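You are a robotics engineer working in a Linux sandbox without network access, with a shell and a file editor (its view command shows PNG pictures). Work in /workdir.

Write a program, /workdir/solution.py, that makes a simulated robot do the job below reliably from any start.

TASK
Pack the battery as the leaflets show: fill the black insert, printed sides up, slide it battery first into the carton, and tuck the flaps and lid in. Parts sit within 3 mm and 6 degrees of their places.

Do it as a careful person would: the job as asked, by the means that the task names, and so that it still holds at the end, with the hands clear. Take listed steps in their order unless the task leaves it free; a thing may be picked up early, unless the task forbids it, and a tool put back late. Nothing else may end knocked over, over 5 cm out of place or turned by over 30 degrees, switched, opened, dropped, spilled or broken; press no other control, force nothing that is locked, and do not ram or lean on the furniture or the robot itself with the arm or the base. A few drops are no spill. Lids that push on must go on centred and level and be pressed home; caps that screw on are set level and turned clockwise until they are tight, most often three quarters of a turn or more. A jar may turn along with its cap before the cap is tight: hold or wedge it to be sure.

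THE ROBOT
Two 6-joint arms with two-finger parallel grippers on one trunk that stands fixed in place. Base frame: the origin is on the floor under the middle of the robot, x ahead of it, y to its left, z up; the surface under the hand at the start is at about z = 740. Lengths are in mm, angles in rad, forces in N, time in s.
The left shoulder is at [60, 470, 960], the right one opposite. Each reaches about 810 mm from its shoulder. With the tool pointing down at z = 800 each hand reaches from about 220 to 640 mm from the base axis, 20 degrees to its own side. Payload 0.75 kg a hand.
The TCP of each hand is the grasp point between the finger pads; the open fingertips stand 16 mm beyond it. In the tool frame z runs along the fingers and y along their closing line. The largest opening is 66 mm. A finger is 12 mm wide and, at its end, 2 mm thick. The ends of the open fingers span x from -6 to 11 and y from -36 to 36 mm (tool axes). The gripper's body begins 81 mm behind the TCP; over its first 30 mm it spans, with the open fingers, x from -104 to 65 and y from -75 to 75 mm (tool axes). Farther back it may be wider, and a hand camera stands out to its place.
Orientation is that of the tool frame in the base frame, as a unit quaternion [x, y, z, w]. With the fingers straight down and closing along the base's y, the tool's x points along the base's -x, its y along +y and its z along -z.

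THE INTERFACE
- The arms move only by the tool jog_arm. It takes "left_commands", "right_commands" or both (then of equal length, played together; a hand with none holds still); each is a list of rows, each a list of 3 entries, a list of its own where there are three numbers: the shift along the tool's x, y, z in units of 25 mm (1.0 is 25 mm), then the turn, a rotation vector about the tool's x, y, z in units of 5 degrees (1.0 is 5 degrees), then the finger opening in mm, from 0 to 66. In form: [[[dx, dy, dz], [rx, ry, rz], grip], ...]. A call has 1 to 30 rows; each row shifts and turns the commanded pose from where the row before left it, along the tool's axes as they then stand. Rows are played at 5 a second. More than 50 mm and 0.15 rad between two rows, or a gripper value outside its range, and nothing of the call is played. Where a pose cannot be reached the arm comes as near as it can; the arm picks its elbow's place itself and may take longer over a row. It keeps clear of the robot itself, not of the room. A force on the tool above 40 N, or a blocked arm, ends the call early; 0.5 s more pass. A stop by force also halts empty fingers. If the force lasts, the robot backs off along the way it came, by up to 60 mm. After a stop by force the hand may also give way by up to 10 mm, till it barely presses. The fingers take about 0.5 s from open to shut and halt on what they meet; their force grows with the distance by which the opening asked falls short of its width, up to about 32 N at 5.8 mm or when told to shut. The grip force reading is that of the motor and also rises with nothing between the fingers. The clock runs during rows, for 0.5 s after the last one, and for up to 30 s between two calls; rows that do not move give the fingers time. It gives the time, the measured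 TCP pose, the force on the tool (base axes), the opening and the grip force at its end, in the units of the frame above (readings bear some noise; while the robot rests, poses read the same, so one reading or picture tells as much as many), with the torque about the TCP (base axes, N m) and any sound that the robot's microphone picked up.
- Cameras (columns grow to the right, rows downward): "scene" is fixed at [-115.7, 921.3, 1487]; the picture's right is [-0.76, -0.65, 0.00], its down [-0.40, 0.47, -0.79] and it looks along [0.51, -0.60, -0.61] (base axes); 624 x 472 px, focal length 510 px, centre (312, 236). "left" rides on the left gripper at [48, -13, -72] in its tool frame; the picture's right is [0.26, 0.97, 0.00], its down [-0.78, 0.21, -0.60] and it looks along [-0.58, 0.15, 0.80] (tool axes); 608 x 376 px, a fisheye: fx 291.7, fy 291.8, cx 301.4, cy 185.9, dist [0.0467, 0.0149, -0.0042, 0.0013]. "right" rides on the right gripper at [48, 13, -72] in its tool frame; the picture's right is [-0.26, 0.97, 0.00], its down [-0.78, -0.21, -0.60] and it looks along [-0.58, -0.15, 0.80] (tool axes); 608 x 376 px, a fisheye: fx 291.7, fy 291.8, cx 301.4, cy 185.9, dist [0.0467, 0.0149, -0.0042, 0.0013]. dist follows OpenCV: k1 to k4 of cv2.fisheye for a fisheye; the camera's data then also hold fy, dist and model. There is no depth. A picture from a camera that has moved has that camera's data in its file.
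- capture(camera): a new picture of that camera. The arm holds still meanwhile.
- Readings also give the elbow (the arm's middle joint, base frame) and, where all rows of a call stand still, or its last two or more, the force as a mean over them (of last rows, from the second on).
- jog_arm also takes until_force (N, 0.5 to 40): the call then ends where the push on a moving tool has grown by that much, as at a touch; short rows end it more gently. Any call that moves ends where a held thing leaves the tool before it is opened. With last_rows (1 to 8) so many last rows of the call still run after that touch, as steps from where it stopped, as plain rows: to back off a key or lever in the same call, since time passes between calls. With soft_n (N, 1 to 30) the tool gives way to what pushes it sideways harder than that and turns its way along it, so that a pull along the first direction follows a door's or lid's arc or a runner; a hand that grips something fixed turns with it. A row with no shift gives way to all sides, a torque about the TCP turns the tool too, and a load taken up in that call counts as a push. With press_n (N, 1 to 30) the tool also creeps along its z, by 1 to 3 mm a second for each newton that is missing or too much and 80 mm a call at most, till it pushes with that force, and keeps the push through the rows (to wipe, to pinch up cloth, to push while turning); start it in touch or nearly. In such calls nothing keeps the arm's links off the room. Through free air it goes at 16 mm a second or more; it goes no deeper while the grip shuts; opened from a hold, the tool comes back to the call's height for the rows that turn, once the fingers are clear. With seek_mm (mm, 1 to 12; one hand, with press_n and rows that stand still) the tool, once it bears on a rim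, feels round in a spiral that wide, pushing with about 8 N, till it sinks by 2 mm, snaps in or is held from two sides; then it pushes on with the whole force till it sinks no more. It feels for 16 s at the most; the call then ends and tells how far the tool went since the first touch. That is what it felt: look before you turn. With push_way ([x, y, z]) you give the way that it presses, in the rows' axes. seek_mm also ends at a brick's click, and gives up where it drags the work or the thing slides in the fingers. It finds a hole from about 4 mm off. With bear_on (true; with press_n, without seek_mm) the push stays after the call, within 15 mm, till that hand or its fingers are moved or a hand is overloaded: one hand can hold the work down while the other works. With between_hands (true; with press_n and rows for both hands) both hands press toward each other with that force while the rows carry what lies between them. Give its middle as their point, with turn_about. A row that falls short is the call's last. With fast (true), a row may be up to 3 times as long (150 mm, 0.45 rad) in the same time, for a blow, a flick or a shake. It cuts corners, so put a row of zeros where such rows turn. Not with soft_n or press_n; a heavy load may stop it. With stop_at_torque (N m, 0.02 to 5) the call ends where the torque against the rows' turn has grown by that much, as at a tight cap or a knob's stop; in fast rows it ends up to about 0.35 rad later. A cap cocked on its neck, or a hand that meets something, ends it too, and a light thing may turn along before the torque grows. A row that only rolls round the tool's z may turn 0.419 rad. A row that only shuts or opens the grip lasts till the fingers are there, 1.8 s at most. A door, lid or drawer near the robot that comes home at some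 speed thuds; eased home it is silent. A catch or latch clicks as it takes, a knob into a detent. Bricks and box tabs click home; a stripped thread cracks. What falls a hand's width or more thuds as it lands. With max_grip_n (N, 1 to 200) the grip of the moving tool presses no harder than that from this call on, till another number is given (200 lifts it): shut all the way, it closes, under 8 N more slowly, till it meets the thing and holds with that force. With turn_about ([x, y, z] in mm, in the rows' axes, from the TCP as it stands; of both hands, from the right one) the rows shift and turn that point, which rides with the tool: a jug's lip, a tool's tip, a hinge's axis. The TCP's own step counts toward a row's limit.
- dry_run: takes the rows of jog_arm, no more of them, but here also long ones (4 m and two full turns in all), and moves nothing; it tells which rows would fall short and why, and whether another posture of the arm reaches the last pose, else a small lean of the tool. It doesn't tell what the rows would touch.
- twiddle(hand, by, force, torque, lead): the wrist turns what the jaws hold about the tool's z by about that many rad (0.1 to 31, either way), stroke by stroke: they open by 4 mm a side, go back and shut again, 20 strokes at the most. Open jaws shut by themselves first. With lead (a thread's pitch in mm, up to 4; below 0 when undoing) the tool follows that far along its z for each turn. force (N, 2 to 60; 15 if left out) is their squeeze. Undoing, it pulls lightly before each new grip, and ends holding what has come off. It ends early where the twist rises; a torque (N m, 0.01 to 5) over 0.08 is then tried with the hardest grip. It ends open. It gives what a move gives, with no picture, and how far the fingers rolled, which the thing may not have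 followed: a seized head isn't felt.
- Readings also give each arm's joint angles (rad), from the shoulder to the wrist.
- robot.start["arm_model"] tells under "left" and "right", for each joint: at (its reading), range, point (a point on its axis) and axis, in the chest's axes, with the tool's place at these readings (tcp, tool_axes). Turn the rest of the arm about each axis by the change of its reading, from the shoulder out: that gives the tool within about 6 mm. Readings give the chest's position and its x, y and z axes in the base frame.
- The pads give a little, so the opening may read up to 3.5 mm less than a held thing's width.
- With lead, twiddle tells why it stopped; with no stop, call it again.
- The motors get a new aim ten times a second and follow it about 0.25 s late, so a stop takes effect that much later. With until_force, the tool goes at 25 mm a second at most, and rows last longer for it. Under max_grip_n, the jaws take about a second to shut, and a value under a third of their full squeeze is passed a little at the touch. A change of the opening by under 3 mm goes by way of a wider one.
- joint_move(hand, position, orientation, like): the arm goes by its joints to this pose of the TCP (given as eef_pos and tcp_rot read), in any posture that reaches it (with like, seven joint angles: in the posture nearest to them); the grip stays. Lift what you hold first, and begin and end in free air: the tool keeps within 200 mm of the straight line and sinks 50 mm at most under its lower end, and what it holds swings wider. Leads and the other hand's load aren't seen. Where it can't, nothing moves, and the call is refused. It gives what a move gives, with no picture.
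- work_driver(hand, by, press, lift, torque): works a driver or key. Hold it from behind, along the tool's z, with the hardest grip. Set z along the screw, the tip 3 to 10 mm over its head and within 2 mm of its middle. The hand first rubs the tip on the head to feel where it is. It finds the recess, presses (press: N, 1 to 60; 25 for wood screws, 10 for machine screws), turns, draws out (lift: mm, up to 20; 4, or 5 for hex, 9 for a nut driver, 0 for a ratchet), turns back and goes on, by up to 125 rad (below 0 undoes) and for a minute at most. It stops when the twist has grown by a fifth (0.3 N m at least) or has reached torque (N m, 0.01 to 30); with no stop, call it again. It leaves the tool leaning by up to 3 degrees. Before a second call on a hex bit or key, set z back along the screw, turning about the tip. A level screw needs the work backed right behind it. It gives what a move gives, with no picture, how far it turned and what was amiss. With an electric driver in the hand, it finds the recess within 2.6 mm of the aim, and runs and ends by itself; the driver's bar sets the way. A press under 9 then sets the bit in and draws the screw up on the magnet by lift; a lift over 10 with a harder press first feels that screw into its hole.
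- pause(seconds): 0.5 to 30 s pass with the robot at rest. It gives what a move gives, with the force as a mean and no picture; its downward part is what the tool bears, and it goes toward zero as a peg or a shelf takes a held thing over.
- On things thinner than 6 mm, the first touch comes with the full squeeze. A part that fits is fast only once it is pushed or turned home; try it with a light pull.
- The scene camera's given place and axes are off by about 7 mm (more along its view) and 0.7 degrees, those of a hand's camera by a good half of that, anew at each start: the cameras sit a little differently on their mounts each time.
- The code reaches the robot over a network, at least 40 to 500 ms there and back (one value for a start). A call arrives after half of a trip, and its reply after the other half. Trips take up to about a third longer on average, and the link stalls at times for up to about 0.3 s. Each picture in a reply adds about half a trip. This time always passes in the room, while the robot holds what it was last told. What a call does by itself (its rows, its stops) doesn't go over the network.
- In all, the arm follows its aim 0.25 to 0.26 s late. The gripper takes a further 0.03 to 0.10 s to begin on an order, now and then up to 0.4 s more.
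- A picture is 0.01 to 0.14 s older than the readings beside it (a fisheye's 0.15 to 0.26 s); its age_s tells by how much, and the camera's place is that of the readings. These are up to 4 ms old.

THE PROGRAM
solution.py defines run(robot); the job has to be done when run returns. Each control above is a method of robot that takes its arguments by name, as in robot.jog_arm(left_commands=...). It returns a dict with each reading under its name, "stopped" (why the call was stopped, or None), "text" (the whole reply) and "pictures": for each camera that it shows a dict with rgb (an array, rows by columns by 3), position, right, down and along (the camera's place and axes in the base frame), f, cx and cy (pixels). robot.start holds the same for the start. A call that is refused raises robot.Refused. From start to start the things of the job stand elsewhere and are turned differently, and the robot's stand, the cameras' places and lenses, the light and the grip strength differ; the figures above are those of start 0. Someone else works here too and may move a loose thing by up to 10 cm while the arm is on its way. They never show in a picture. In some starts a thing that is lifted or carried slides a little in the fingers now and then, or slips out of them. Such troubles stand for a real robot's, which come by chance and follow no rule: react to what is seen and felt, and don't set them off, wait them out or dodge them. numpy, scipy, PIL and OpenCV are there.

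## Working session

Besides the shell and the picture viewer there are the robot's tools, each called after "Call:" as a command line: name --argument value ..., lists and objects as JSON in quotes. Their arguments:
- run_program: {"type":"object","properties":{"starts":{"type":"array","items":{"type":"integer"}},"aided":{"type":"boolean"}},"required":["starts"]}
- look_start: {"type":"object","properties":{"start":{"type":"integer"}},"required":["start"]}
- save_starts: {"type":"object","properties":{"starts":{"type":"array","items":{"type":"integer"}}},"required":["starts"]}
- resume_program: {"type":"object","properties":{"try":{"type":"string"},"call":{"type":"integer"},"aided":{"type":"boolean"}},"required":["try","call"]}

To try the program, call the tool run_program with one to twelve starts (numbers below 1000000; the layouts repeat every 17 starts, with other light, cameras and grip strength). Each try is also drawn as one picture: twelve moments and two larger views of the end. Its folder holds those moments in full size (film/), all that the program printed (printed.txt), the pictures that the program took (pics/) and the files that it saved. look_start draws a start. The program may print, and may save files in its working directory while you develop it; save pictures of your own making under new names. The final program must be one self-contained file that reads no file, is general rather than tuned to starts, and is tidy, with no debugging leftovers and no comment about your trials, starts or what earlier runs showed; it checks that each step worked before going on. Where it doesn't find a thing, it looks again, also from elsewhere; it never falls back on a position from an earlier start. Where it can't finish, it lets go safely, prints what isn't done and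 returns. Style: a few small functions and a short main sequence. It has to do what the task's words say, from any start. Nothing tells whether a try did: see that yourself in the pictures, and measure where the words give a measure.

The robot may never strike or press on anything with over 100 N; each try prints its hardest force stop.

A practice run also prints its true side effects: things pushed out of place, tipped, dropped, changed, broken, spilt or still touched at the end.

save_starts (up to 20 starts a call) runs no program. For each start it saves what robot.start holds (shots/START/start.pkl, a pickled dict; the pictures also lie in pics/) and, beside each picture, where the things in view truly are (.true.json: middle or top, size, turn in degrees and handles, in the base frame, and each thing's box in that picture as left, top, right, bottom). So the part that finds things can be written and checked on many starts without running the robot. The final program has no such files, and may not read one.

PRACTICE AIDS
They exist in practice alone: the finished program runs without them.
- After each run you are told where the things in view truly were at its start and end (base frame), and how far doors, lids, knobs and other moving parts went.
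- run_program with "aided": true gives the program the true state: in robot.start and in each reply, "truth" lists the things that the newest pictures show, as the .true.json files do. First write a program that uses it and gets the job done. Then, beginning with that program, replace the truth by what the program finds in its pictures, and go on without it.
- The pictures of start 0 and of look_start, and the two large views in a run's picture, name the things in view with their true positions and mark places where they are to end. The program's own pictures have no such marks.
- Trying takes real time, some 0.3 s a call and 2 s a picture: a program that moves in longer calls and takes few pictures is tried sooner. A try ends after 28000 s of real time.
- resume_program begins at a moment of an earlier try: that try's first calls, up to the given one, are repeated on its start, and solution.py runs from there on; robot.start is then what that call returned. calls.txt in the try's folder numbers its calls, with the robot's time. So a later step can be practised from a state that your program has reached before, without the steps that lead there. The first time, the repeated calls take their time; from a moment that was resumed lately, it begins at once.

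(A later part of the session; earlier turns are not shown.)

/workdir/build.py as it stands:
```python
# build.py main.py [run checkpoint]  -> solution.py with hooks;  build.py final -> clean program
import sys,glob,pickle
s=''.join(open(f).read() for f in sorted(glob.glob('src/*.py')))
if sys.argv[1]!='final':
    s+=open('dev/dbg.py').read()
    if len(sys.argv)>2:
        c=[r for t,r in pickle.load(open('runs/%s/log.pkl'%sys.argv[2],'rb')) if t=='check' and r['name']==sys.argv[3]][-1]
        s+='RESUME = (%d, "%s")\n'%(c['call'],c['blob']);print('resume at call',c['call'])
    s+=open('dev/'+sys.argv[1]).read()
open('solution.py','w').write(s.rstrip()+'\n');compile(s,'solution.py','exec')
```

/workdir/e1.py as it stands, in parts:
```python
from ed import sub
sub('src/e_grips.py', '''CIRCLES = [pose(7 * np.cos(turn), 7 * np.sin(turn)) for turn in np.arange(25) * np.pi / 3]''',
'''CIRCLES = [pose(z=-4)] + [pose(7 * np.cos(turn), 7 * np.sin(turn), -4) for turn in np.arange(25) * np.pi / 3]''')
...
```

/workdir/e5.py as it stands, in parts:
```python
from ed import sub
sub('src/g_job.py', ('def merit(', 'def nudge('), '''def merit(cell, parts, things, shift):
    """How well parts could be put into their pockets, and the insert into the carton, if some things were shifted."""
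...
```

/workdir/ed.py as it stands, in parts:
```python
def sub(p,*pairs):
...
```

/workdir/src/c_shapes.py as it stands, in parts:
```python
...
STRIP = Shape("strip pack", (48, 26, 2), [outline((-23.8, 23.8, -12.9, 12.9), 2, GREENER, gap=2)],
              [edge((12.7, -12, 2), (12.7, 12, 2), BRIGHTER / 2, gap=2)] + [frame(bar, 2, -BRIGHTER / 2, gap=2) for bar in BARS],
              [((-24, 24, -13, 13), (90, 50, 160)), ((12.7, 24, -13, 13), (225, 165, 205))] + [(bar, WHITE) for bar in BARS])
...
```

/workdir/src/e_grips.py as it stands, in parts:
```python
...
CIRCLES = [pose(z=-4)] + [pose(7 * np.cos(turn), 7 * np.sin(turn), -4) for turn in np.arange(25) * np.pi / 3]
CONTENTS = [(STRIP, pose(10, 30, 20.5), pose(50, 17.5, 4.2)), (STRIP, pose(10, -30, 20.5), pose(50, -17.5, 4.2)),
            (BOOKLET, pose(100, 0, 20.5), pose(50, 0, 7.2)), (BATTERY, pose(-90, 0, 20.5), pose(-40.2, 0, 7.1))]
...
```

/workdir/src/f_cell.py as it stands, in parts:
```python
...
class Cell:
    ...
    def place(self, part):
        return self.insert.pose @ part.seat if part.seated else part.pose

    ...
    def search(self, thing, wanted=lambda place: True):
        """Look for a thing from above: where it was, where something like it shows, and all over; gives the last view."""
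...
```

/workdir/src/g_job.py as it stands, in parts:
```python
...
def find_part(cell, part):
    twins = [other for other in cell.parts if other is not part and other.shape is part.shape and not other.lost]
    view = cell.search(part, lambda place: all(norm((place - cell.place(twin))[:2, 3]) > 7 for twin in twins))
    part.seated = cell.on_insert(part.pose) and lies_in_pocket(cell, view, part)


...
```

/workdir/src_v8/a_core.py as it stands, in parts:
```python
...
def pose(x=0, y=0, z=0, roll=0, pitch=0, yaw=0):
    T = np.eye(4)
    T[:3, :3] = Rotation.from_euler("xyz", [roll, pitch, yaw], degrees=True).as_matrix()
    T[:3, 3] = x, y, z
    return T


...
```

```bash
cd /workdir && cat src/c_shapes.py && cat dev/dbg.py
```

```text
# ---------------------------------------------------------------- what the things look like

RED, GREEN, BLUE, MAT_HUE = np.eye(4)               # the layers of a picture in which edges are sought
GREENER, YELLOWER, BRIGHTER = (GREEN - RED / 2 - BLUE / 2) / 45, (RED - BLUE) / 50, (RED + GREEN + BLUE) / 150
MAT, PLATE, WHITE, BLACK = (60, 135, 75), (185, 188, 188), (225, 225, 225), (35, 35, 38)


def edge(a, b, contrast, facing=(0, 0, 1), gap=3):
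    """Points along an edge. To its right, the colour grows along `contrast`; it shows toward `facing`."""
    a, b = np.array(a, float), np.array(b, float)
    count = max(2, int(norm(b - a) / gap))
    return np.array([np.r_[a + share * (b - a), (b - a) / norm(b - a), contrast, facing]
                     for share in (np.arange(count) + .5) / count])


def frame(box, z, contrast, side=0, lean=1, corner=1, gap=3):
    """The four edges of a level rectangle; they show from outside (side 1), inside (-1) or above (0)."""
    x0, x1, y0, y1 = box
    corners = np.array([[x0, y0, z], [x1, y0, z], [x1, y1, z], [x0, y1, z]], float)
    edges = []
    for a, b in zip(corners, np.roll(corners, -1, 0)):
        along = (b - a) / norm(b - a)
        facing = side * np.cross(along, [0, 0, 1]) + [0, 0, lean]
        edges.append(edge(a + corner * along, b - corner * along, contrast, facing, gap))
    return np.vstack(edges)


def outline(box, height, contrast, corner=1, gap=3):
    """A block's silhouette: its far upper and its near lower edges."""
    return np.vstack([frame(box, height, contrast, -1, 0, corner, gap), frame(box, 0, contrast, 1, 0, corner, gap)])


def within(points, box):
    return ((points[..., :2] > box[::2]) & (points[..., :2] < box[1::2])).all(-1)


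def around(x, y, length, width):
    return x - length / 2, x + length / 2, y - width / 2, y + width / 2


class Shape:
    """A kind of thing: its size, outline and marks, a rough drawing to search for, and where its top is higher or lower."""

    def __init__(self, name, size, border, marks, drawing, relief=(), dark=False):
        self.name, self.size, self.drawing = name, np.array(size), drawing
        self.marks, self.edges = np.vstack(marks or border), np.vstack(border + marks)
        self.on_black = self.marks if dark else self.edges
        self.corners = np.array(list(itertools.product((-.5, .5), (-.5, .5), (0, 1)))) * size
        self.relief = [(around(0, 0, *size[:2]), size[2]), *relief]

    def top(self, points, margin=.8):
        """The height of the top at points, or near them if it is higher there."""
        heights = np.full(len(points), -99.)
        for box, height in self.relief:
            heights[within(points, box + np.array([-1, 1, -1, 1]) * (margin if height >= self.size[2] else -margin))] = height
        return heights


BOOKLET_POCKET, BATTERY_POCKET, SLOT = (20.6, 79.4, -37.7, 37.7), (-84.4, 4, -20.1, 20.1), (-53.6, -26.8, -40.8, 40.8)
RIMS = np.vstack([frame(box, 14, 3 * BRIGHTER, -1, -.2) for box in (BOOKLET_POCKET, BATTERY_POCKET, SLOT)])
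BODY = -93.5, 93.5, -50, 50
INSERT = Shape("insert", (187, 100, 14), [frame(BODY, 14, MAT_HUE, corner=8)],
               [RIMS[~within(RIMS, BATTERY_POCKET) & ~within(RIMS, SLOT)]],
               [((-118, 118, -74, 74), MAT), ((-96, 96, -53, 53), (60, 60, 62))],
               [(BOOKLET_POCKET, 7.2), (around(50, 17.5, 51, 29), 4.2), (around(50, -17.5, 51, 29), 4.2), (BATTERY_POCKET, 7.1), (SLOT, 3)])
REST = Shape("parts rest", (290, 110, 6), [frame((-145, 145, -55, 55), 6, -BRIGHTER, corner=3, gap=6)], [],
             [((-175, 175, -85, 85), MAT), ((-145, 145, -55, 55), PLATE)],
             [(around(*block), 20.5) for block in ((10, 30, 34, 14), (10, -30, 34, 14), (100, 0, 36, 50), (-90, 0, 60, 21))])
BARS = [(-21.3, 10.7, -9.9, -2.6), (-21.3, 10.7, 2.6, 9.9)]
STRIP = Shape("strip pack", (48, 26, 2), [outline((-23.8, 23.8, -12.9, 12.9), 2, GREENER, gap=2)],
              [edge((12.7, -12, 2), (12.7, 12, 2), BRIGHTER / 2, gap=2)] + [frame(bar, 2, -BRIGHTER / 2, gap=2) for bar in BARS],
              [((-24, 24, -13, 13), (90, 50, 160)), ((12.7, 24, -13, 13), (225, 165, 205))] + [(bar, WHITE) for bar in BARS])
TITLE = (-19.1, 18.6, 22.8, 31.3)
BOOKLET = Shape("booklet", (56, 72, 3), [frame((-28, 28, -36, 36), 3, -2 * BRIGHTER, gap=2)], [frame(TITLE, 3, BRIGHTER, gap=2)],
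                [((-40, 40, -48, 48), (130, 150, 135)), ((-28, 28, -36, 36), WHITE), (TITLE, (100, 100, 100)),
                 ((-23.5, 20, -28, 19), (190, 190, 190))])
RATING = -38.4, -.2, 6.3, 14.4
CELL, BOARD = outline((-42.5, 45, -18.2, 18.2), 4.6, MAT_HUE, gap=2), outline((0, 42.5, -17.8, 17.8), 3.4, MAT_HUE, gap=2)
BATTERY = Shape("battery", (86, 37, 4.6), [CELL[CELL[:, 0] < 27], BOARD[BOARD[:, 0] > 29]],
                [frame((-38.3, -19.4, 6.3, 14.5), 4.6, -BRIGHTER, gap=1.5), frame((-16.5, -.1, 6.3, 13.8), 4.6, -BRIGHTER, gap=1.5),
                 edge((-38, -15, 4.6), (-17, -15, 4.6), -2 * BRIGHTER, gap=2), edge((4, -15.2, 4.6), (19, -15.2, 4.6), -2 * BRIGHTER, gap=2),
                 frame((30, 34, -14.7, -7.7), 4.3, -BRIGHTER / 2 - YELLOWER / 2, corner=.5, gap=.7)],
                [((-43, 43, -18.5, 18.5), BLACK), (RATING, (130, 150, 170)), ((30, 43, -15, -7.5), (150, 110, 60)),
                 ((-38, -10, -1.5, 3.5), (80, 85, 90)), ((-38, 17, -10, -3), (55, 55, 60)), ((4, 19, -15, -11.5), (110, 120, 130)),
                 ((-38, -17, -15, -12), (80, 80, 85))], [((29, 45, -20, 20), 3.4)], dark=True)
BARCODE, BAND, TOP = (0, 48, 72, 92.2), (-54.5, 54.5, -99, -85.2), frame((-54.5, 54.5, -99, 99), 20, GREEN / 100, -1, 0, 3)
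CARTON = Shape("carton", (109, 198, 20), [TOP[TOP[:, 1] > -83]],
               [frame(BARCODE, 20, -BRIGHTER / 3, gap=1.5), frame(BAND, 20, -.35 * YELLOWER, corner=8)],
               [((-85, 85, -125, 150), MAT), ((-58, 58, -105, 99), (65, 68, 75)), ((-52, 52, 99, 128), WHITE),
                (BAND, (200, 130, 45)), (BARCODE, (170, 170, 170))])


def finger_edges(width):
    """The edges of the fingers that stand out against the table, in the hand's frame."""
    edges = []
    for side in (1, -1):
        tip, heel, back, knuckle, root = (np.array(
            [[-4.8, 0, -.5], [4.8, 0, .3], [-4.8, 1.54, -.75], [-14.2, 21.6, 46], [24.8, 5.45, 56]])
            + [0, width / 2, 0]) * [1, side, 1]
        for a, b, first, last in ((tip, heel, .1, .9), (back, knuckle, .6, .03), (heel, root, .03, .8)):
            edges.append(edge(a + first * (b - a), a + last * (b - a), side * GREEN / 50, gap=1.6))
    return np.vstack(edges)


def finger_hulls(width):
    points = np.array([[-5, 0, -1], [5, 0, 0], [-5, 1.6, -1], [-14.2, 21.6, 46], [24.8, 5.4, 56], [-14, 5, 46],
                       [-16, 45, 41], [-21, 45, 56], [-21, 5, 56], [28, 6, 86], [3, 45, 86]]) + [0, width / 2, 0]
    return [part * [1, side, 1] for side in (1, -1) for part in (points[:6], points[3:])]




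# ================= development hooks
import pickle as _pickle, time as _time
np.set_printoptions(precision=2, suppress=True, linewidth=200)
LOG = []
def log(tag, **k): LOG.append((tag, k))
def dump(): _pickle.dump(LOG, open('log.pkl', 'wb'))
_follow = Arm.follow
def _f(self, path, *a, **k):
    q0 = self.q; trim = self.trim.copy()
    try: _follow(self, path, *a, **k)
    finally: log('follow', side=self.side, q0=q0, path=np.array(path)[-3:], n=len(path), aim=self.aim, q=self.q, trim=trim, free=(a[0] if a else k.get('free', True)), load=self.load is not None, call=CALLS[0])
Arm.follow = _f
CALLS = [0]; TRUTH = {}; LAST = {}
class Spy:
    def __init__(s, robot):
        s.r = robot; s.start = robot.start; s.Refused = robot.Refused; s.take(robot.start)
    def take(s, r):
        seen = {}
        for t in r.get('truth') or []: seen.setdefault(t['name'], []).append(t)
        TRUTH.update(seen); LAST['r'] = r
    def __getattr__(s, name):
        def call(**k):
            CALLS[0] += 1
            r = getattr(s.r, name)(**k); s.take(r)
            if name != 'capture':
                extra = [l for l in r['text'].split('\n') if 'reach' in l or not any(l.startswith(w) for w in ('time', 'left', 'right', 'chest', 'stop'))]
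                if extra or r['stopped']: note(name, (r['stopped'] or '')[:75], extra)
                log('call', name=name, call=CALLS[0], text=r['text'])
            return r
        return call
def snap(arm, tag=''):
    r = arm.robot.capture(camera=arm.side)
    log('pic', what=tag, side=arm.side, picture=r['pictures'][arm.side], q=arm.q, width=arm.width, truth=r.get('truth'), call=CALLS[0], offsets=arm.offsets)


import base64 as _b64, zlib as _zl, io as _io
RESUME = None
class _P(_pickle.Pickler):
    def persistent_id(s, o):
        if isinstance(o, Spy): return 'robot'
        if isinstance(o, Shape): return 'S' + o.name
        for n in ('LEVEL', 'ASTRAY', 'TIPPED'):
            if o is globals()[n]: return 'C' + n
        if isinstance(o, type) and o.__name__ in ('Cell', 'Arm', 'Thing', 'Belief', 'Job'): return 'C' + o.__name__
def checkpoint(tag, *state):
    f = _io.BytesIO(); _P(f).dump(state); log('check', name=tag, call=CALLS[0], blob=_b64.b64encode(_zl.compress(f.getvalue())).decode()); print('checkpoint', tag, CALLS[0])
def restore(robot):
    class U(_pickle.Unpickler):
        def persistent_load(s, i):
            return robot if i == 'robot' else globals()[i[1:]] if i[0] == 'C' else [v for v in globals().values() if isinstance(v, Shape) and v.name == i[1:]][0]
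    CALLS[0] = RESUME[0]
    return U(_io.BytesIO(_zl.decompress(_b64.b64decode(RESUME[1])))).load()
def guarded(f):
    def run(robot):
        try: f(Spy(robot))
        finally: dump()
    return run
_look = Cell.look
def _l(self, arm, *a, **k):
    v = _look(self, arm, *a, **k)
    log('pic', what=TAG[0], side=arm.side, picture=v.lens, q=arm.q, width=arm.width, truth=LAST['r'].get('truth'), call=CALLS[0], offsets=arm.offsets, camera=arm.camera, hand=arm.pose)
    return v
Cell.look = _l; TAG = ['']
def angles():
    T = LAST['r'].get('truth') or []
    f = lambda n: ' '.join('%.0f' % t['now'] for t in sorted([t for t in T if t['name'] == n], key=lambda t: t['pivot'][0]))
    return 'flaps %s lid %s tongue %s' % (f('dust flap'), f('carton lid'), f('tuck tongue'))

NAMES = {'insert': 'pocket insert', 'parts rest': 'parts rest', 'strip pack': 'adhesive strip pack', 'booklet': 'warranty booklet', 'battery': 'replacement battery', 'carton': 'open battery carton'}
NOTES = []
def note(*a):
    s = ' '.join(str(v) for v in a); log('note', text=s, call=CALLS[0])
    if VERBOSE: print('#%d' % CALLS[0], s)
VERBOSE = False
def eul(T): return np.r_[T[:3, 3], Rotation.from_matrix(T[:3, :3]).as_euler('xyz', degrees=True)]
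_align = View.align
def _a(self, T, edges, *a):
    r = _align(self, T, edges, *a); LAST['T'] = T @ motion(r[1])
    *_, way, shows = self.feel_edges(LAST['T'], edges, 2); LAST['fit'] = (r[1], r[0], (shows & (abs(way) < 1.3)).sum(), shows.sum()); return r
View.align = _a
_track = Cell.track
def _t(self, view, thing, *a, **k):
    ok = _track(self, view, thing, *a, **k); f = LAST['fit']
    if f[3] > 20: note('track', view.arm.side[0], thing.shape.name, ok, '%.2f %d/%d' % f[1:], f[0])
    log('fit', call=CALLS[0], shape=thing.shape.name, T=LAST['T'], ok=ok)
    return ok
Cell.track = _t
_hold = Cell.check_hold
def _h(self, arm, *a):
    try: return _hold(self, arm, *a)
    finally:
        f = LAST['fit']; log('fit', call=CALLS[0], shape=arm.load.shape.name, T=LAST['T'], ok=True)
        note('hold', arm.load.shape.name, 'w %.1f' % arm.width, '%.2f %d/%d' % f[1:], f[0], 'hand', eul(inv(arm.hold)))
Cell.check_hold = _h
_grasp = Cell.grasp
def _gr(self, thing, *a):
    TAG[0] = thing.shape.name[:3]; arm = _grasp(self, thing, *a)
    note('GRASP', arm.side, thing.shape.name, 'level' if thing.doubt is LEVEL else 'astray', eul(thing.pose), 'grip', eul(thing.grips_tried[-1]), 'got', eul(inv(arm.hold))[:3]); return arm
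Cell.grasp = _gr
_adopt = Cell.adopt
def _ad(self, view, thing, place):
    was = thing.doubt; r = _adopt(self, view, thing, place)
    if thing.lost or was is ASTRAY: note('ADOPT', thing.shape.name, r, eul(place), '->', eul(thing.pose), 'level' if thing.doubt is LEVEL else 'astray')
    return r
Cell.adopt = _ad
_letgo = Cell.let_go
def _lg(self):
    _letgo(self); N['trouble'] = N.get('trouble', 0) + 1; checkpoint_quiet('trouble%d' % N['trouble'], self)
Cell.let_go = _lg; N = {}
_fill = fill
def fill(cell, part): checkpoint_quiet('fill%d' % cell.parts.index(part), cell); _fill(cell, part)
_start = bring_to_mouth
def bring_to_mouth(cell): checkpoint_quiet('start_insert', cell); return _start(cell)
_tail = take_tail
def take_tail(cell): checkpoint_quiet('take_tail', cell); return _tail(cell)
_settle = Arm.settle
def _s(self, target, *a, **k):
    n = CALLS[0]; _settle(self, target, *a, **k); note('settle', CALLS[0] - n, (self.pose - target)[:3, 3], between(target, self.pose)[3:])
Arm.settle = _s
_fingers = Arm.fingers
def _g(self, *a, **k):
    p = self.pose; _fingers(self, *a, **k); note('fingers', a, 'w %.1f' % self.width, (self.pose - p)[:3, 3], 'F', LAST['r'].get(self.side + '_grasp_force'))
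Arm.fingers = _g
_persist = persist
def persist(cell, step, tries):
    TAG[0] = step.__name__[:5]; checkpoint_quiet(step.__name__, cell)
    return _persist(cell, step, tries)
def checkpoint_quiet(tag, *state):
    f = _io.BytesIO(); _P(f).dump(state); log('check', name=tag, call=CALLS[0], blob=_b64.b64encode(_zl.compress(f.getvalue())).decode())
_misfit = lies_in_pocket
def lies_in_pocket(cell, view, part):
    r = _misfit(cell, view, part); note('misfit', part.shape.name, r, LAST['fit'][0], '%.2f %d/%d' % LAST['fit'][1:]); log('fit', call=CALLS[0], shape=part.shape.name, T=LAST['T'], ok=r); return r
_band = white_band
def white_band(cell):
    r = _band(cell); note('band', r); return r
_slide = slide_in
def slide_in(cell, arm, depth):
    n = CALLS[0]; r = _slide(cell, arm, depth); note('slide', depth, CALLS[0] - n, eul(inv(entry(cell.carton, depth, 2.4)) @ arm.pose @ arm.hold)); return r
_print = print
def print(*a): _print('#%d' % CALLS[0], ' '.join(map(str, a)).replace('the arm was stopped: stopped in ', '').replace('; the commanded pose is now the measured one', '')); note('PRINT', *a)
def truth(robot, tag=''):
    T = robot.capture(camera='scene')['truth'] + robot.capture(camera='left')['truth']
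    d = {t['name']: t for t in T}
    _print(tag, *['%s %s y%s t%s z%s' % (n.split()[-1], d[n]['centre'], d[n]['yaw'], d[n]['tilt'], d[n]['foot_top_z']) for n in ('pocket insert', 'open battery carton') if n in d])
def contents(robot, tag=''):
    T = robot.capture(camera='scene')['truth'] + robot.capture(camera='left')['truth']
    T = list({(t['name'], tuple(t['centre'])): t for t in T if t['name'] in ('pocket insert', 'adhesive strip pack', 'warranty booklet', 'replacement battery')}.values())
    i = [t for t in T if t['name'] == 'pocket insert'][0]; P = inv(pose(*i['centre'][:2], i['centre'][2] - 7, yaw=i['yaw']))
    _print(tag, 'insert', i['centre'], i['yaw'], i['tilt'], *['| %s %s y%d t%d' % (t['name'].split()[1][:4], apply(P, t['centre']).round(), t['yaw'] - i['yaw'], t['tilt']) for t in T if t is not i])
```

```bash
cd /workdir && cat src/a_core.py src/b_arm.py
```

```text
"""Packs a phone battery: fills the insert, slides it into the carton and shuts the carton.

Poses are 4x4 matrices in mm; their angles are in degrees, the joints' in rad. A hand's frame
lies midway between its fingertips, with z up along the fingers, y along their closing line
and the camera on the -x side. A thing's frame lies in the middle of its underside.
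"""
import itertools
from collections import namedtuple
from contextlib import suppress

import cv2
import numpy as np
from numpy.linalg import inv, norm
from scipy.signal import fftconvolve
from scipy.spatial.transform import Rotation


class Trouble(Exception):
    """A step that could not be done."""


# ---------------------------------------------------------------- poses

def pose(x=0, y=0, z=0, roll=0, pitch=0, yaw=0):
    T = np.eye(4)
    T[:3, :3] = Rotation.from_euler("xyz", [roll, pitch, yaw], degrees=True).as_matrix()
    T[:3, 3] = x, y, z
    return T


def motion(twist):
    """The pose of a shift and a rotation vector."""
    T = np.eye(4)
    T[:3, :3] = Rotation.from_rotvec(twist[3:], degrees=True).as_matrix()
    T[:3, 3] = twist[:3]
    return T


def between(A, B):
    """The shift and rotation vector that lead from pose A to pose B, in A's axes."""
    T = inv(A) @ B
    return np.r_[T[:3, 3], Rotation.from_matrix(T[:3, :3]).as_rotvec(degrees=True)]


def apply(T, points):
    return np.asarray(points, float) @ T[:3, :3].T + T[:3, 3]


def heading(T):
    return np.degrees(np.arctan2(T[1, 0], T[0, 0]))


def level(T):
    return pose(*T[:3, 3], yaw=heading(T))


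def up(T, height):
    return pose(z=height) @ T


# ---------------------------------------------------------------- the arms' geometry

SIDE = {"left": 1, "right": -1}
UPPER_ARM, FOREARM = np.array([59.55, 0, 300]), 300
JOINTS = [((0, 0, 0), 2), ((0, 0, 0), 1), (UPPER_ARM, 1), ((FOREARM, 0, 0), 0), ((0, 0, 0), 1), ((0, 0, 0), 0)]
LOWEST, HIGHEST = np.array([[-2.9, -1.7, -1.15, -2.9, .12, -3], [2.9, 1.18, 1.48, 2.9, 2.16, 3]])
TIPS = pose(215.8, 0, -3.1, pitch=-90)      # the hand's frame, from the wrist
TCP = pose(3.1, 0, 16, pitch=180)           # the robot's tool frame, from the hand's


def shoulder(side):
    return pose(60, 470 * SIDE[side], 960)


def links(side, q):
    """The frames of the six joints and, last, of the hand."""
    frames = [shoulder(side)]
    for (place, axis), angle in zip(JOINTS, q):
        frames.append(frames[-1] @ motion(np.r_[place, np.eye(3)[axis] * np.degrees(angle)]))
    return frames[1:] + [frames[-1] @ TIPS]


def joints(side, hand):
    """The joint angles of a hand pose; beyond reach the arm is stretched toward it."""
    wrist = inv(shoulder(side)) @ hand @ inv(TIPS)
    x, y, z = wrist[:3, 3]
    waist, out, span, upper = np.arctan2(y, x), np.hypot(x, y), norm([x, y, z]), norm(UPPER_ARM)
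    rise = np.arctan2(z, out) + np.arccos(min((upper**2 + span**2 - FOREARM**2) / (2 * upper * span), 1))
    lift = np.arctan2(UPPER_ARM[2], UPPER_ARM[0]) - rise
    droop = -np.arctan2(z - upper * np.sin(rise), out - upper * np.cos(rise))
    M = Rotation.from_euler("ZY", [waist, droop]).as_matrix().T @ wrist[:3, :3]
    return np.array([waist, lift, droop - lift, np.arctan2(M[1, 0], -M[2, 0]),
                     np.arccos(np.clip(M[0, 0], -1, 1)), np.arctan2(M[0, 1], M[0, 2])])


def jacobian(side, q, frame):
    """How a frame that rides on the hand moves, in its own axes, for each joint."""
    columns = []
    for link, (_, axis) in zip(links(side, q), JOINTS):
        seen = inv(frame) @ link
        columns.append(np.r_[np.cross(seen[:3, 3], seen[:3, axis]), np.degrees(seen[:3, axis])])
    return np.array(columns).T


def sag_and_friction(side, q):
    """How far each joint's aim must lead it to bear the arm's weight, and to get it moving."""
    frames = links(side, q)
    lever = np.array([[np.cross(link[:3, axis], frames[k][:3, 3] - link[:3, 3])[2] for k in (2, 3, 6)]
                      for link, (_, axis) in zip(frames, JOINTS)])
    weight = np.array([[0, 0, 0], [.014, .027, .011], [0, .008, .0245], [0, 0, .022], [0, 0, .022], [0, 0, 0]])
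    sag = (lever * weight).sum(1)
    return sag / 1000, np.array([4.5, 1.6 + .53 * abs(sag[1]), 5.8, .5, .5, 3.5]) / 1000


# ---------------------------------------------------------------- moving

class Arm:
    """One arm. Its joints read off by `offsets`, which the pictures correct as the job goes on."""

    def __init__(self, robot, side):
        self.robot, self.side, s = robot, side, SIDE[side]
        self.offsets = np.zeros(6)
        self.trim = np.zeros((2, 6))
        self.camera = TCP @ pose(48, -12.8 * s, -71.8)
        self.camera[:3, :3] = TCP[:3, :3] @ Rotation.from_matrix(np.transpose(
            [[.2562 * s, .9666, 0], [-.7755, .2056 * s, -.5968], [-.577, .1527 * s, .8024]])).as_matrix()
        self.camera_doubt = np.diag([3, 3, 4, .25, .25, .25]) ** 2
        self.grip, self.travel, self.calibrated = 66, 0, False
        self.load, self.hold = None, None           # the thing in the hand, and its pose there
        self.read(robot.start)
        self.aim = self.q

    def read(self, reply):
        s = SIDE[self.side]
        angles = np.array(reply[self.side + "_joint angles"])[[0, 1, 3, 4, 5, 6]]
        self.q = angles * [-s, 1, 1, -s, 1, -s] - [0, 0, np.pi / 2, 0, 0, 0]
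        self.width = reply[self.side + "_gripper_width"]

    def correct(self, change):
        self.offsets = self.offsets + change

    @property
    def pose(self):
        return links(self.side, self.q + self.offsets)[-1]

    def solve(self, target):
        return joints(self.side, target) - self.offsets

    def slack(self, *targets):
        """How far the joints stay from their ends at these poses; below zero one is out of reach."""
        q = np.array([self.solve(target) for target in targets])
        return np.minimum(q - LOWEST, HIGHEST - q).min()

    def jump(self, target):
        """Go through free air by the joints; this also sets the robot's aim to a known pose."""
        self.aim = self.solve(target)
        tool = links(self.side, self.aim)[-1] @ TCP
        self.travel += norm(between(self.pose, target)[:3])
        self.read(self.robot.joint_move(hand=self.side, position=tool[:3, 3].tolist(),
                                        orientation=Rotation.from_matrix(tool[:3, :3]).as_quat().tolist()))

    def send(self, aims, **options):
        """Play joint aims as rows, with more rows where a step is too long."""
        tools = [links(self.side, self.aim)[-1] @ TCP]
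        for aim in aims:
            size = norm(between(tools[-1], links(self.side, aim)[-1] @ TCP) / [40, 40, 40, 7.5, 7.5, 7.5])
            tools += [links(self.side, q)[-1] @ TCP for q in np.linspace(self.aim, aim, 2 + int(size))[1:]]
            self.aim = aim
        steps = [between(a, b) for a, b in zip(tools, tools[1:])]
        rows = [[(step[:3] / 25).tolist(), (step[3:] / 5).tolist(), self.grip] for step in steps]
        for chunk in np.array_split(np.arange(len(rows)), 1 + (len(rows) - 1) // 30):
            reply = self.robot.jog_arm(**{self.side + "_commands": [rows[i] for i in chunk]}, **options)
            self.read(reply)
            if reply["stopped"] or "out of reach" in reply["text"]:
                self.aim = self.q + sag_and_friction(self.side, self.q)[0]
                raise Trouble("the arm was stopped: %s" % (reply["stopped"] or "out of reach"))

    def follow(self, path, free=True):
        """Go through joint readings, each joint led by its sag and friction, and end at ease."""
        aims, at, way = [], self.q, np.zeros(6)
        for q in path:
            way = np.where(abs(q - at) > 6e-4, np.sign(q - at), way)
            at = np.where(abs(q - at) > 6e-4, q, at)
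            sag, friction = sag_and_friction(self.side, q)
            aims.append(q + sag + self.trim[0] + way * (friction + self.trim[1]))
        self.send(aims + 2 * aims[-1:] + [q + sag + self.trim[0]])
        miss = np.clip(path[-1] - self.q, -.01, .01) * free
        self.trim = np.clip(self.trim + [.2 * miss * abs(way), .04 * miss * way], [[-.005], [-.002]], [[.005], [.002]])

    def move(self, *targets, step=25, free=True):
        """Move the fingertips in straight lines, by about `step` mm a row."""
        if self.slack(*targets) < -.02:
            raise Trouble("a place is out of the arm's reach")
        path, start = [self.q], self.pose
        for target in targets:
            first, last = path[-1] + self.offsets, joints(self.side, target)
            length = max(norm(between(start, target)[:3]), 220 * abs(last - first).max())
            for share in .5 - .5 * np.cos(np.linspace(0, np.pi, 2 + int(1.4 * length / step))[1:]):
                hand = links(self.side, first + share * (last - first))[-1]
                hand[:3, 3] = start[:3, 3] + share * (target - start)[:3, 3]
                path.append(self.solve(hand).clip(LOWEST, HIGHEST))
            start, self.travel = target, self.travel + length
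        self.follow(path[1:], free)

    def settle(self, target, within=.3):
        """Bring the fingertips to a place: to its height with the whole arm, the rest of the way with the wrist."""
        for _ in range(8):
            if (abs(target - self.pose)[:3, 3] < [2, 2, .6]).all() and norm(between(target, self.pose)[3:]) < .8:
                break
            self.follow([self.solve(target)])
        if norm((target - self.pose)[:3, 3]) > 5:
            raise Trouble("the hand has met something")
        for _ in range(10):
            miss = (target - self.pose)[:2, 3]
            if abs(miss).max() < within:
                break
            sway = (self.pose[:3, :3] @ jacobian(self.side, self.q, self.pose)[:3])[:2, 3:5]
            self.send([self.aim + np.r_[0, 0, 0, np.linalg.solve(sway, .6 * miss), 0]])

    def holds(self):
        """Whether something keeps the fingers from shutting as far as they were told."""
        self.send([self.aim] * 3)
        return self.width > self.grip + 2

    def fingers(self, opening, force=200, rows=3):
        self.grip = float(np.clip(opening, 0, 66))
        self.send([self.aim] * rows, max_grip_n=force)
```

```bash
cd /workdir && python3 - <<'E'
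from ed import sub
sub('src/e_grips.py','''[(STRIP, pose(10, 30, 20.5), pose(50, 17.5, 4.2)), (STRIP, pose(10, -30, 20.5), pose(50, -17.5, 4.2)),''','''[(STRIP, pose(10, -30, 20.5), pose(50, -17.5, 4.2)), (STRIP, pose(10, 30, 20.5), pose(50, 17.5, 4.2)),''')
sub('src/g_job.py','''    twins = [other for other in cell.parts if other is not part and other.shape is part.shape and not other.lost]
    view = cell.search(part, lambda place: all(norm((place - cell.place(twin))[:2, 3]) > 7 for twin in twins))
''','''    """Find a part and whether it lies in its pocket; a strip pack at its twin's empty pocket takes that one."""
    twins = [other for other in cell.parts if other is not part and other.shape is part.shape]
    view = cell.search(part, lambda place: all(twin.lost or norm((place - cell.place(twin))[:2, 3]) > 7 for twin in twins))
    for twin in twins:
        if not twin.seated and norm((cell.insert.pose @ twin.seat - part.pose)[:2, 3]) < 17:
            part.seat, twin.seat = twin.seat, part.seat
''')
E
python3 multi.py r4.py 084_2030:trouble2; cat runs/084_start2030/printed.txt | head -20
```

```text
084_start2030 99 186.1
#64 Trying again: DROP strip pack at [447.  37. 781.]
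#99 Trying again: DROP strip pack at [354.  14. 780.]
#115 Trying again: the strip pack had to be nudged
#132 Trying again: the strip pack had to be nudged
#149 Trying again: the strip pack had to be nudged
#166 Trying again: the strip pack had to be nudged
#183 Trying again: the strip pack had to be nudged
#200 Trying again: the strip pack had to be nudged
#217 Trying again: the strip pack had to be nudged
#232 Trying again: the strip pack had to be nudged
#248 Trying again: the strip pack had to be nudged
#263 Trying again: the strip pack had to be nudged
#278 Trying again: the strip pack had to be nudged
#294 Trying again: the strip pack had to be nudged
#310 Trying again: the strip pack had to be nudged
#327 Trying again: the strip pack had to be nudged
#344 Trying again: the strip pack had to be nudged
#361 Trying again: the strip pack had to be nudged
#377 Trying again: the strip pack had to be nudged
#394 Trying again: the strip pack had to be nudged
```

Call:
resume_program --try "084_start2030" --call 99 --aided true

```text
start 2030: the program ran to its end; ended at 565 s after 192 calls; force stops 0; side effects: none; picture: runs/085_start2030/film.png
truly, at the start (base frame, mm): pocket insert middle [237.0, 213.0, 747.0], turned -111.0 degrees; replacement battery middle [449.0, 154.0, 762.0], turned -88.0 degrees; warranty booklet middle [457.0, -35.0, 761.0], turned -88.0 degrees; adhesive strip pack middle [423.0, 53.0, 761.0], turned -88.0 degrees; adhesive strip pack middle [483.0, 56.0, 761.0], turned -88.0 degrees; open battery carton middle [320.0, 490.0, 780.0], turned 180.0 degrees; dust flap middle [376.0, 382.0, 781.0], turned to 105.0 degrees (shut 0.0, open 150.0); leaflet middle [549.0, 523.0, 873.0], turned -97.0 degrees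; carton lid middle [320.0, 381.0, 769.0], turned to 100.0 degrees (shut 0.0, open 175.0); tuck tongue middle [320.0, 366.0, 768.0], turned to 80.0 degrees (shut -20.0, open 90.0); dust flap middle [264.0, 382.0, 781.0], turned to 105.0 degrees (shut 0.0, open 150.0); parts rest middle [452.0, 65.0, 750.0], turned -88.0 degrees; leaflet middle [656.0, 64.0, 873.0], turned -86.0 degrees; white cell nest middle [475.0, -288.0, 746.0], turned -90.0 degrees
truly, at the end (base frame, mm): pocket insert middle [334.0, 55.0, 747.0], turned -87.0 degrees; replacement battery middle [332.0, 95.0, 749.0], turned -87.0 degrees; warranty booklet middle [335.0, 4.0, 749.0], turned -87.0 degrees; open battery carton middle [320.0, 490.0, 780.0], turned 180.0 degrees; parts rest middle [452.0, 65.0, 750.0], turned -88.0 degrees; tuck tongue middle [320.0, 366.0, 768.0], turned to 80.0 degrees (shut -20.0, open 90.0); carton lid middle [320.0, 381.0, 769.0], turned to 100.0 degrees (shut 0.0, open 175.0); yellow cell nest middle [475.0, -458.0, 746.0], turned -90.0 degrees; dust flap middle [376.0, 382.0, 781.0], turned to 105.0 degrees (shut 0.0, open 150.0); blue cell nest middle [475.0, -373.0, 746.0], turned -90.0 degrees; leaflet middle [656.0, 64.0, 873.0], turned -86.0 degrees; white cell nest middle [475.0, -288.0, 746.0], turned -90.0 degrees; long sample battery middle [625.0, -453.0, 762.0], turned 0.0 degrees; short sample battery middle [625.0, -375.0, 762.0], turned 0.0 degrees; cell rest middle [625.0, -375.0, 750.0], turned -90.0 degrees; slim sample battery middle [625.0, -297.0, 762.0], turned 0.0 degrees
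truly, parts that move: dust flap turns from 0 (shut) to 150 (open) degrees: 105 at the start, 105 to 105 on the way, 105 at the end; carton lid turns from 0 (shut) to 175 (open) degrees: 100 at the start, 100 to 100 on the way, 100 at the end; tuck tongue turns from -20 (shut) to 90 (open) degrees: 80 at the start, 80 to 80 on the way, 80 at the end; dust flap turns from 0 (shut) to 150 (open) degrees: 105 at the start, 105 to 105 on the way, 105 at the end; dust flap turns from 0 (shut) to 150 (open) degrees: 105 at the start, 105 to 105 on the way, 105 at the end
stroked 8 [ -2.91 -13.7 ] insert [334.0, 56.0, 747.0] -87.0 0 | batt [-92. 120.  22.] y-1 t0 | book [ 97. 118.  21.] y-1 t0 | stri [51. 17.  5.] y0 t0 | stri [ 24. 111.   7.] y-1 t0
#117 Trying again: the strip pack had to be nudged
#151 Trying again: the strip pack is not held
#289 filled
end insert [334.0, 55.0, 747.0] -87.0 0 | batt [-40.   0.   9.] y0 t0 | book [51. -2.  9.] y0 t0
```

```bash
cd /workdir && python3 build.py z2.py
```

```text
(no output)
```

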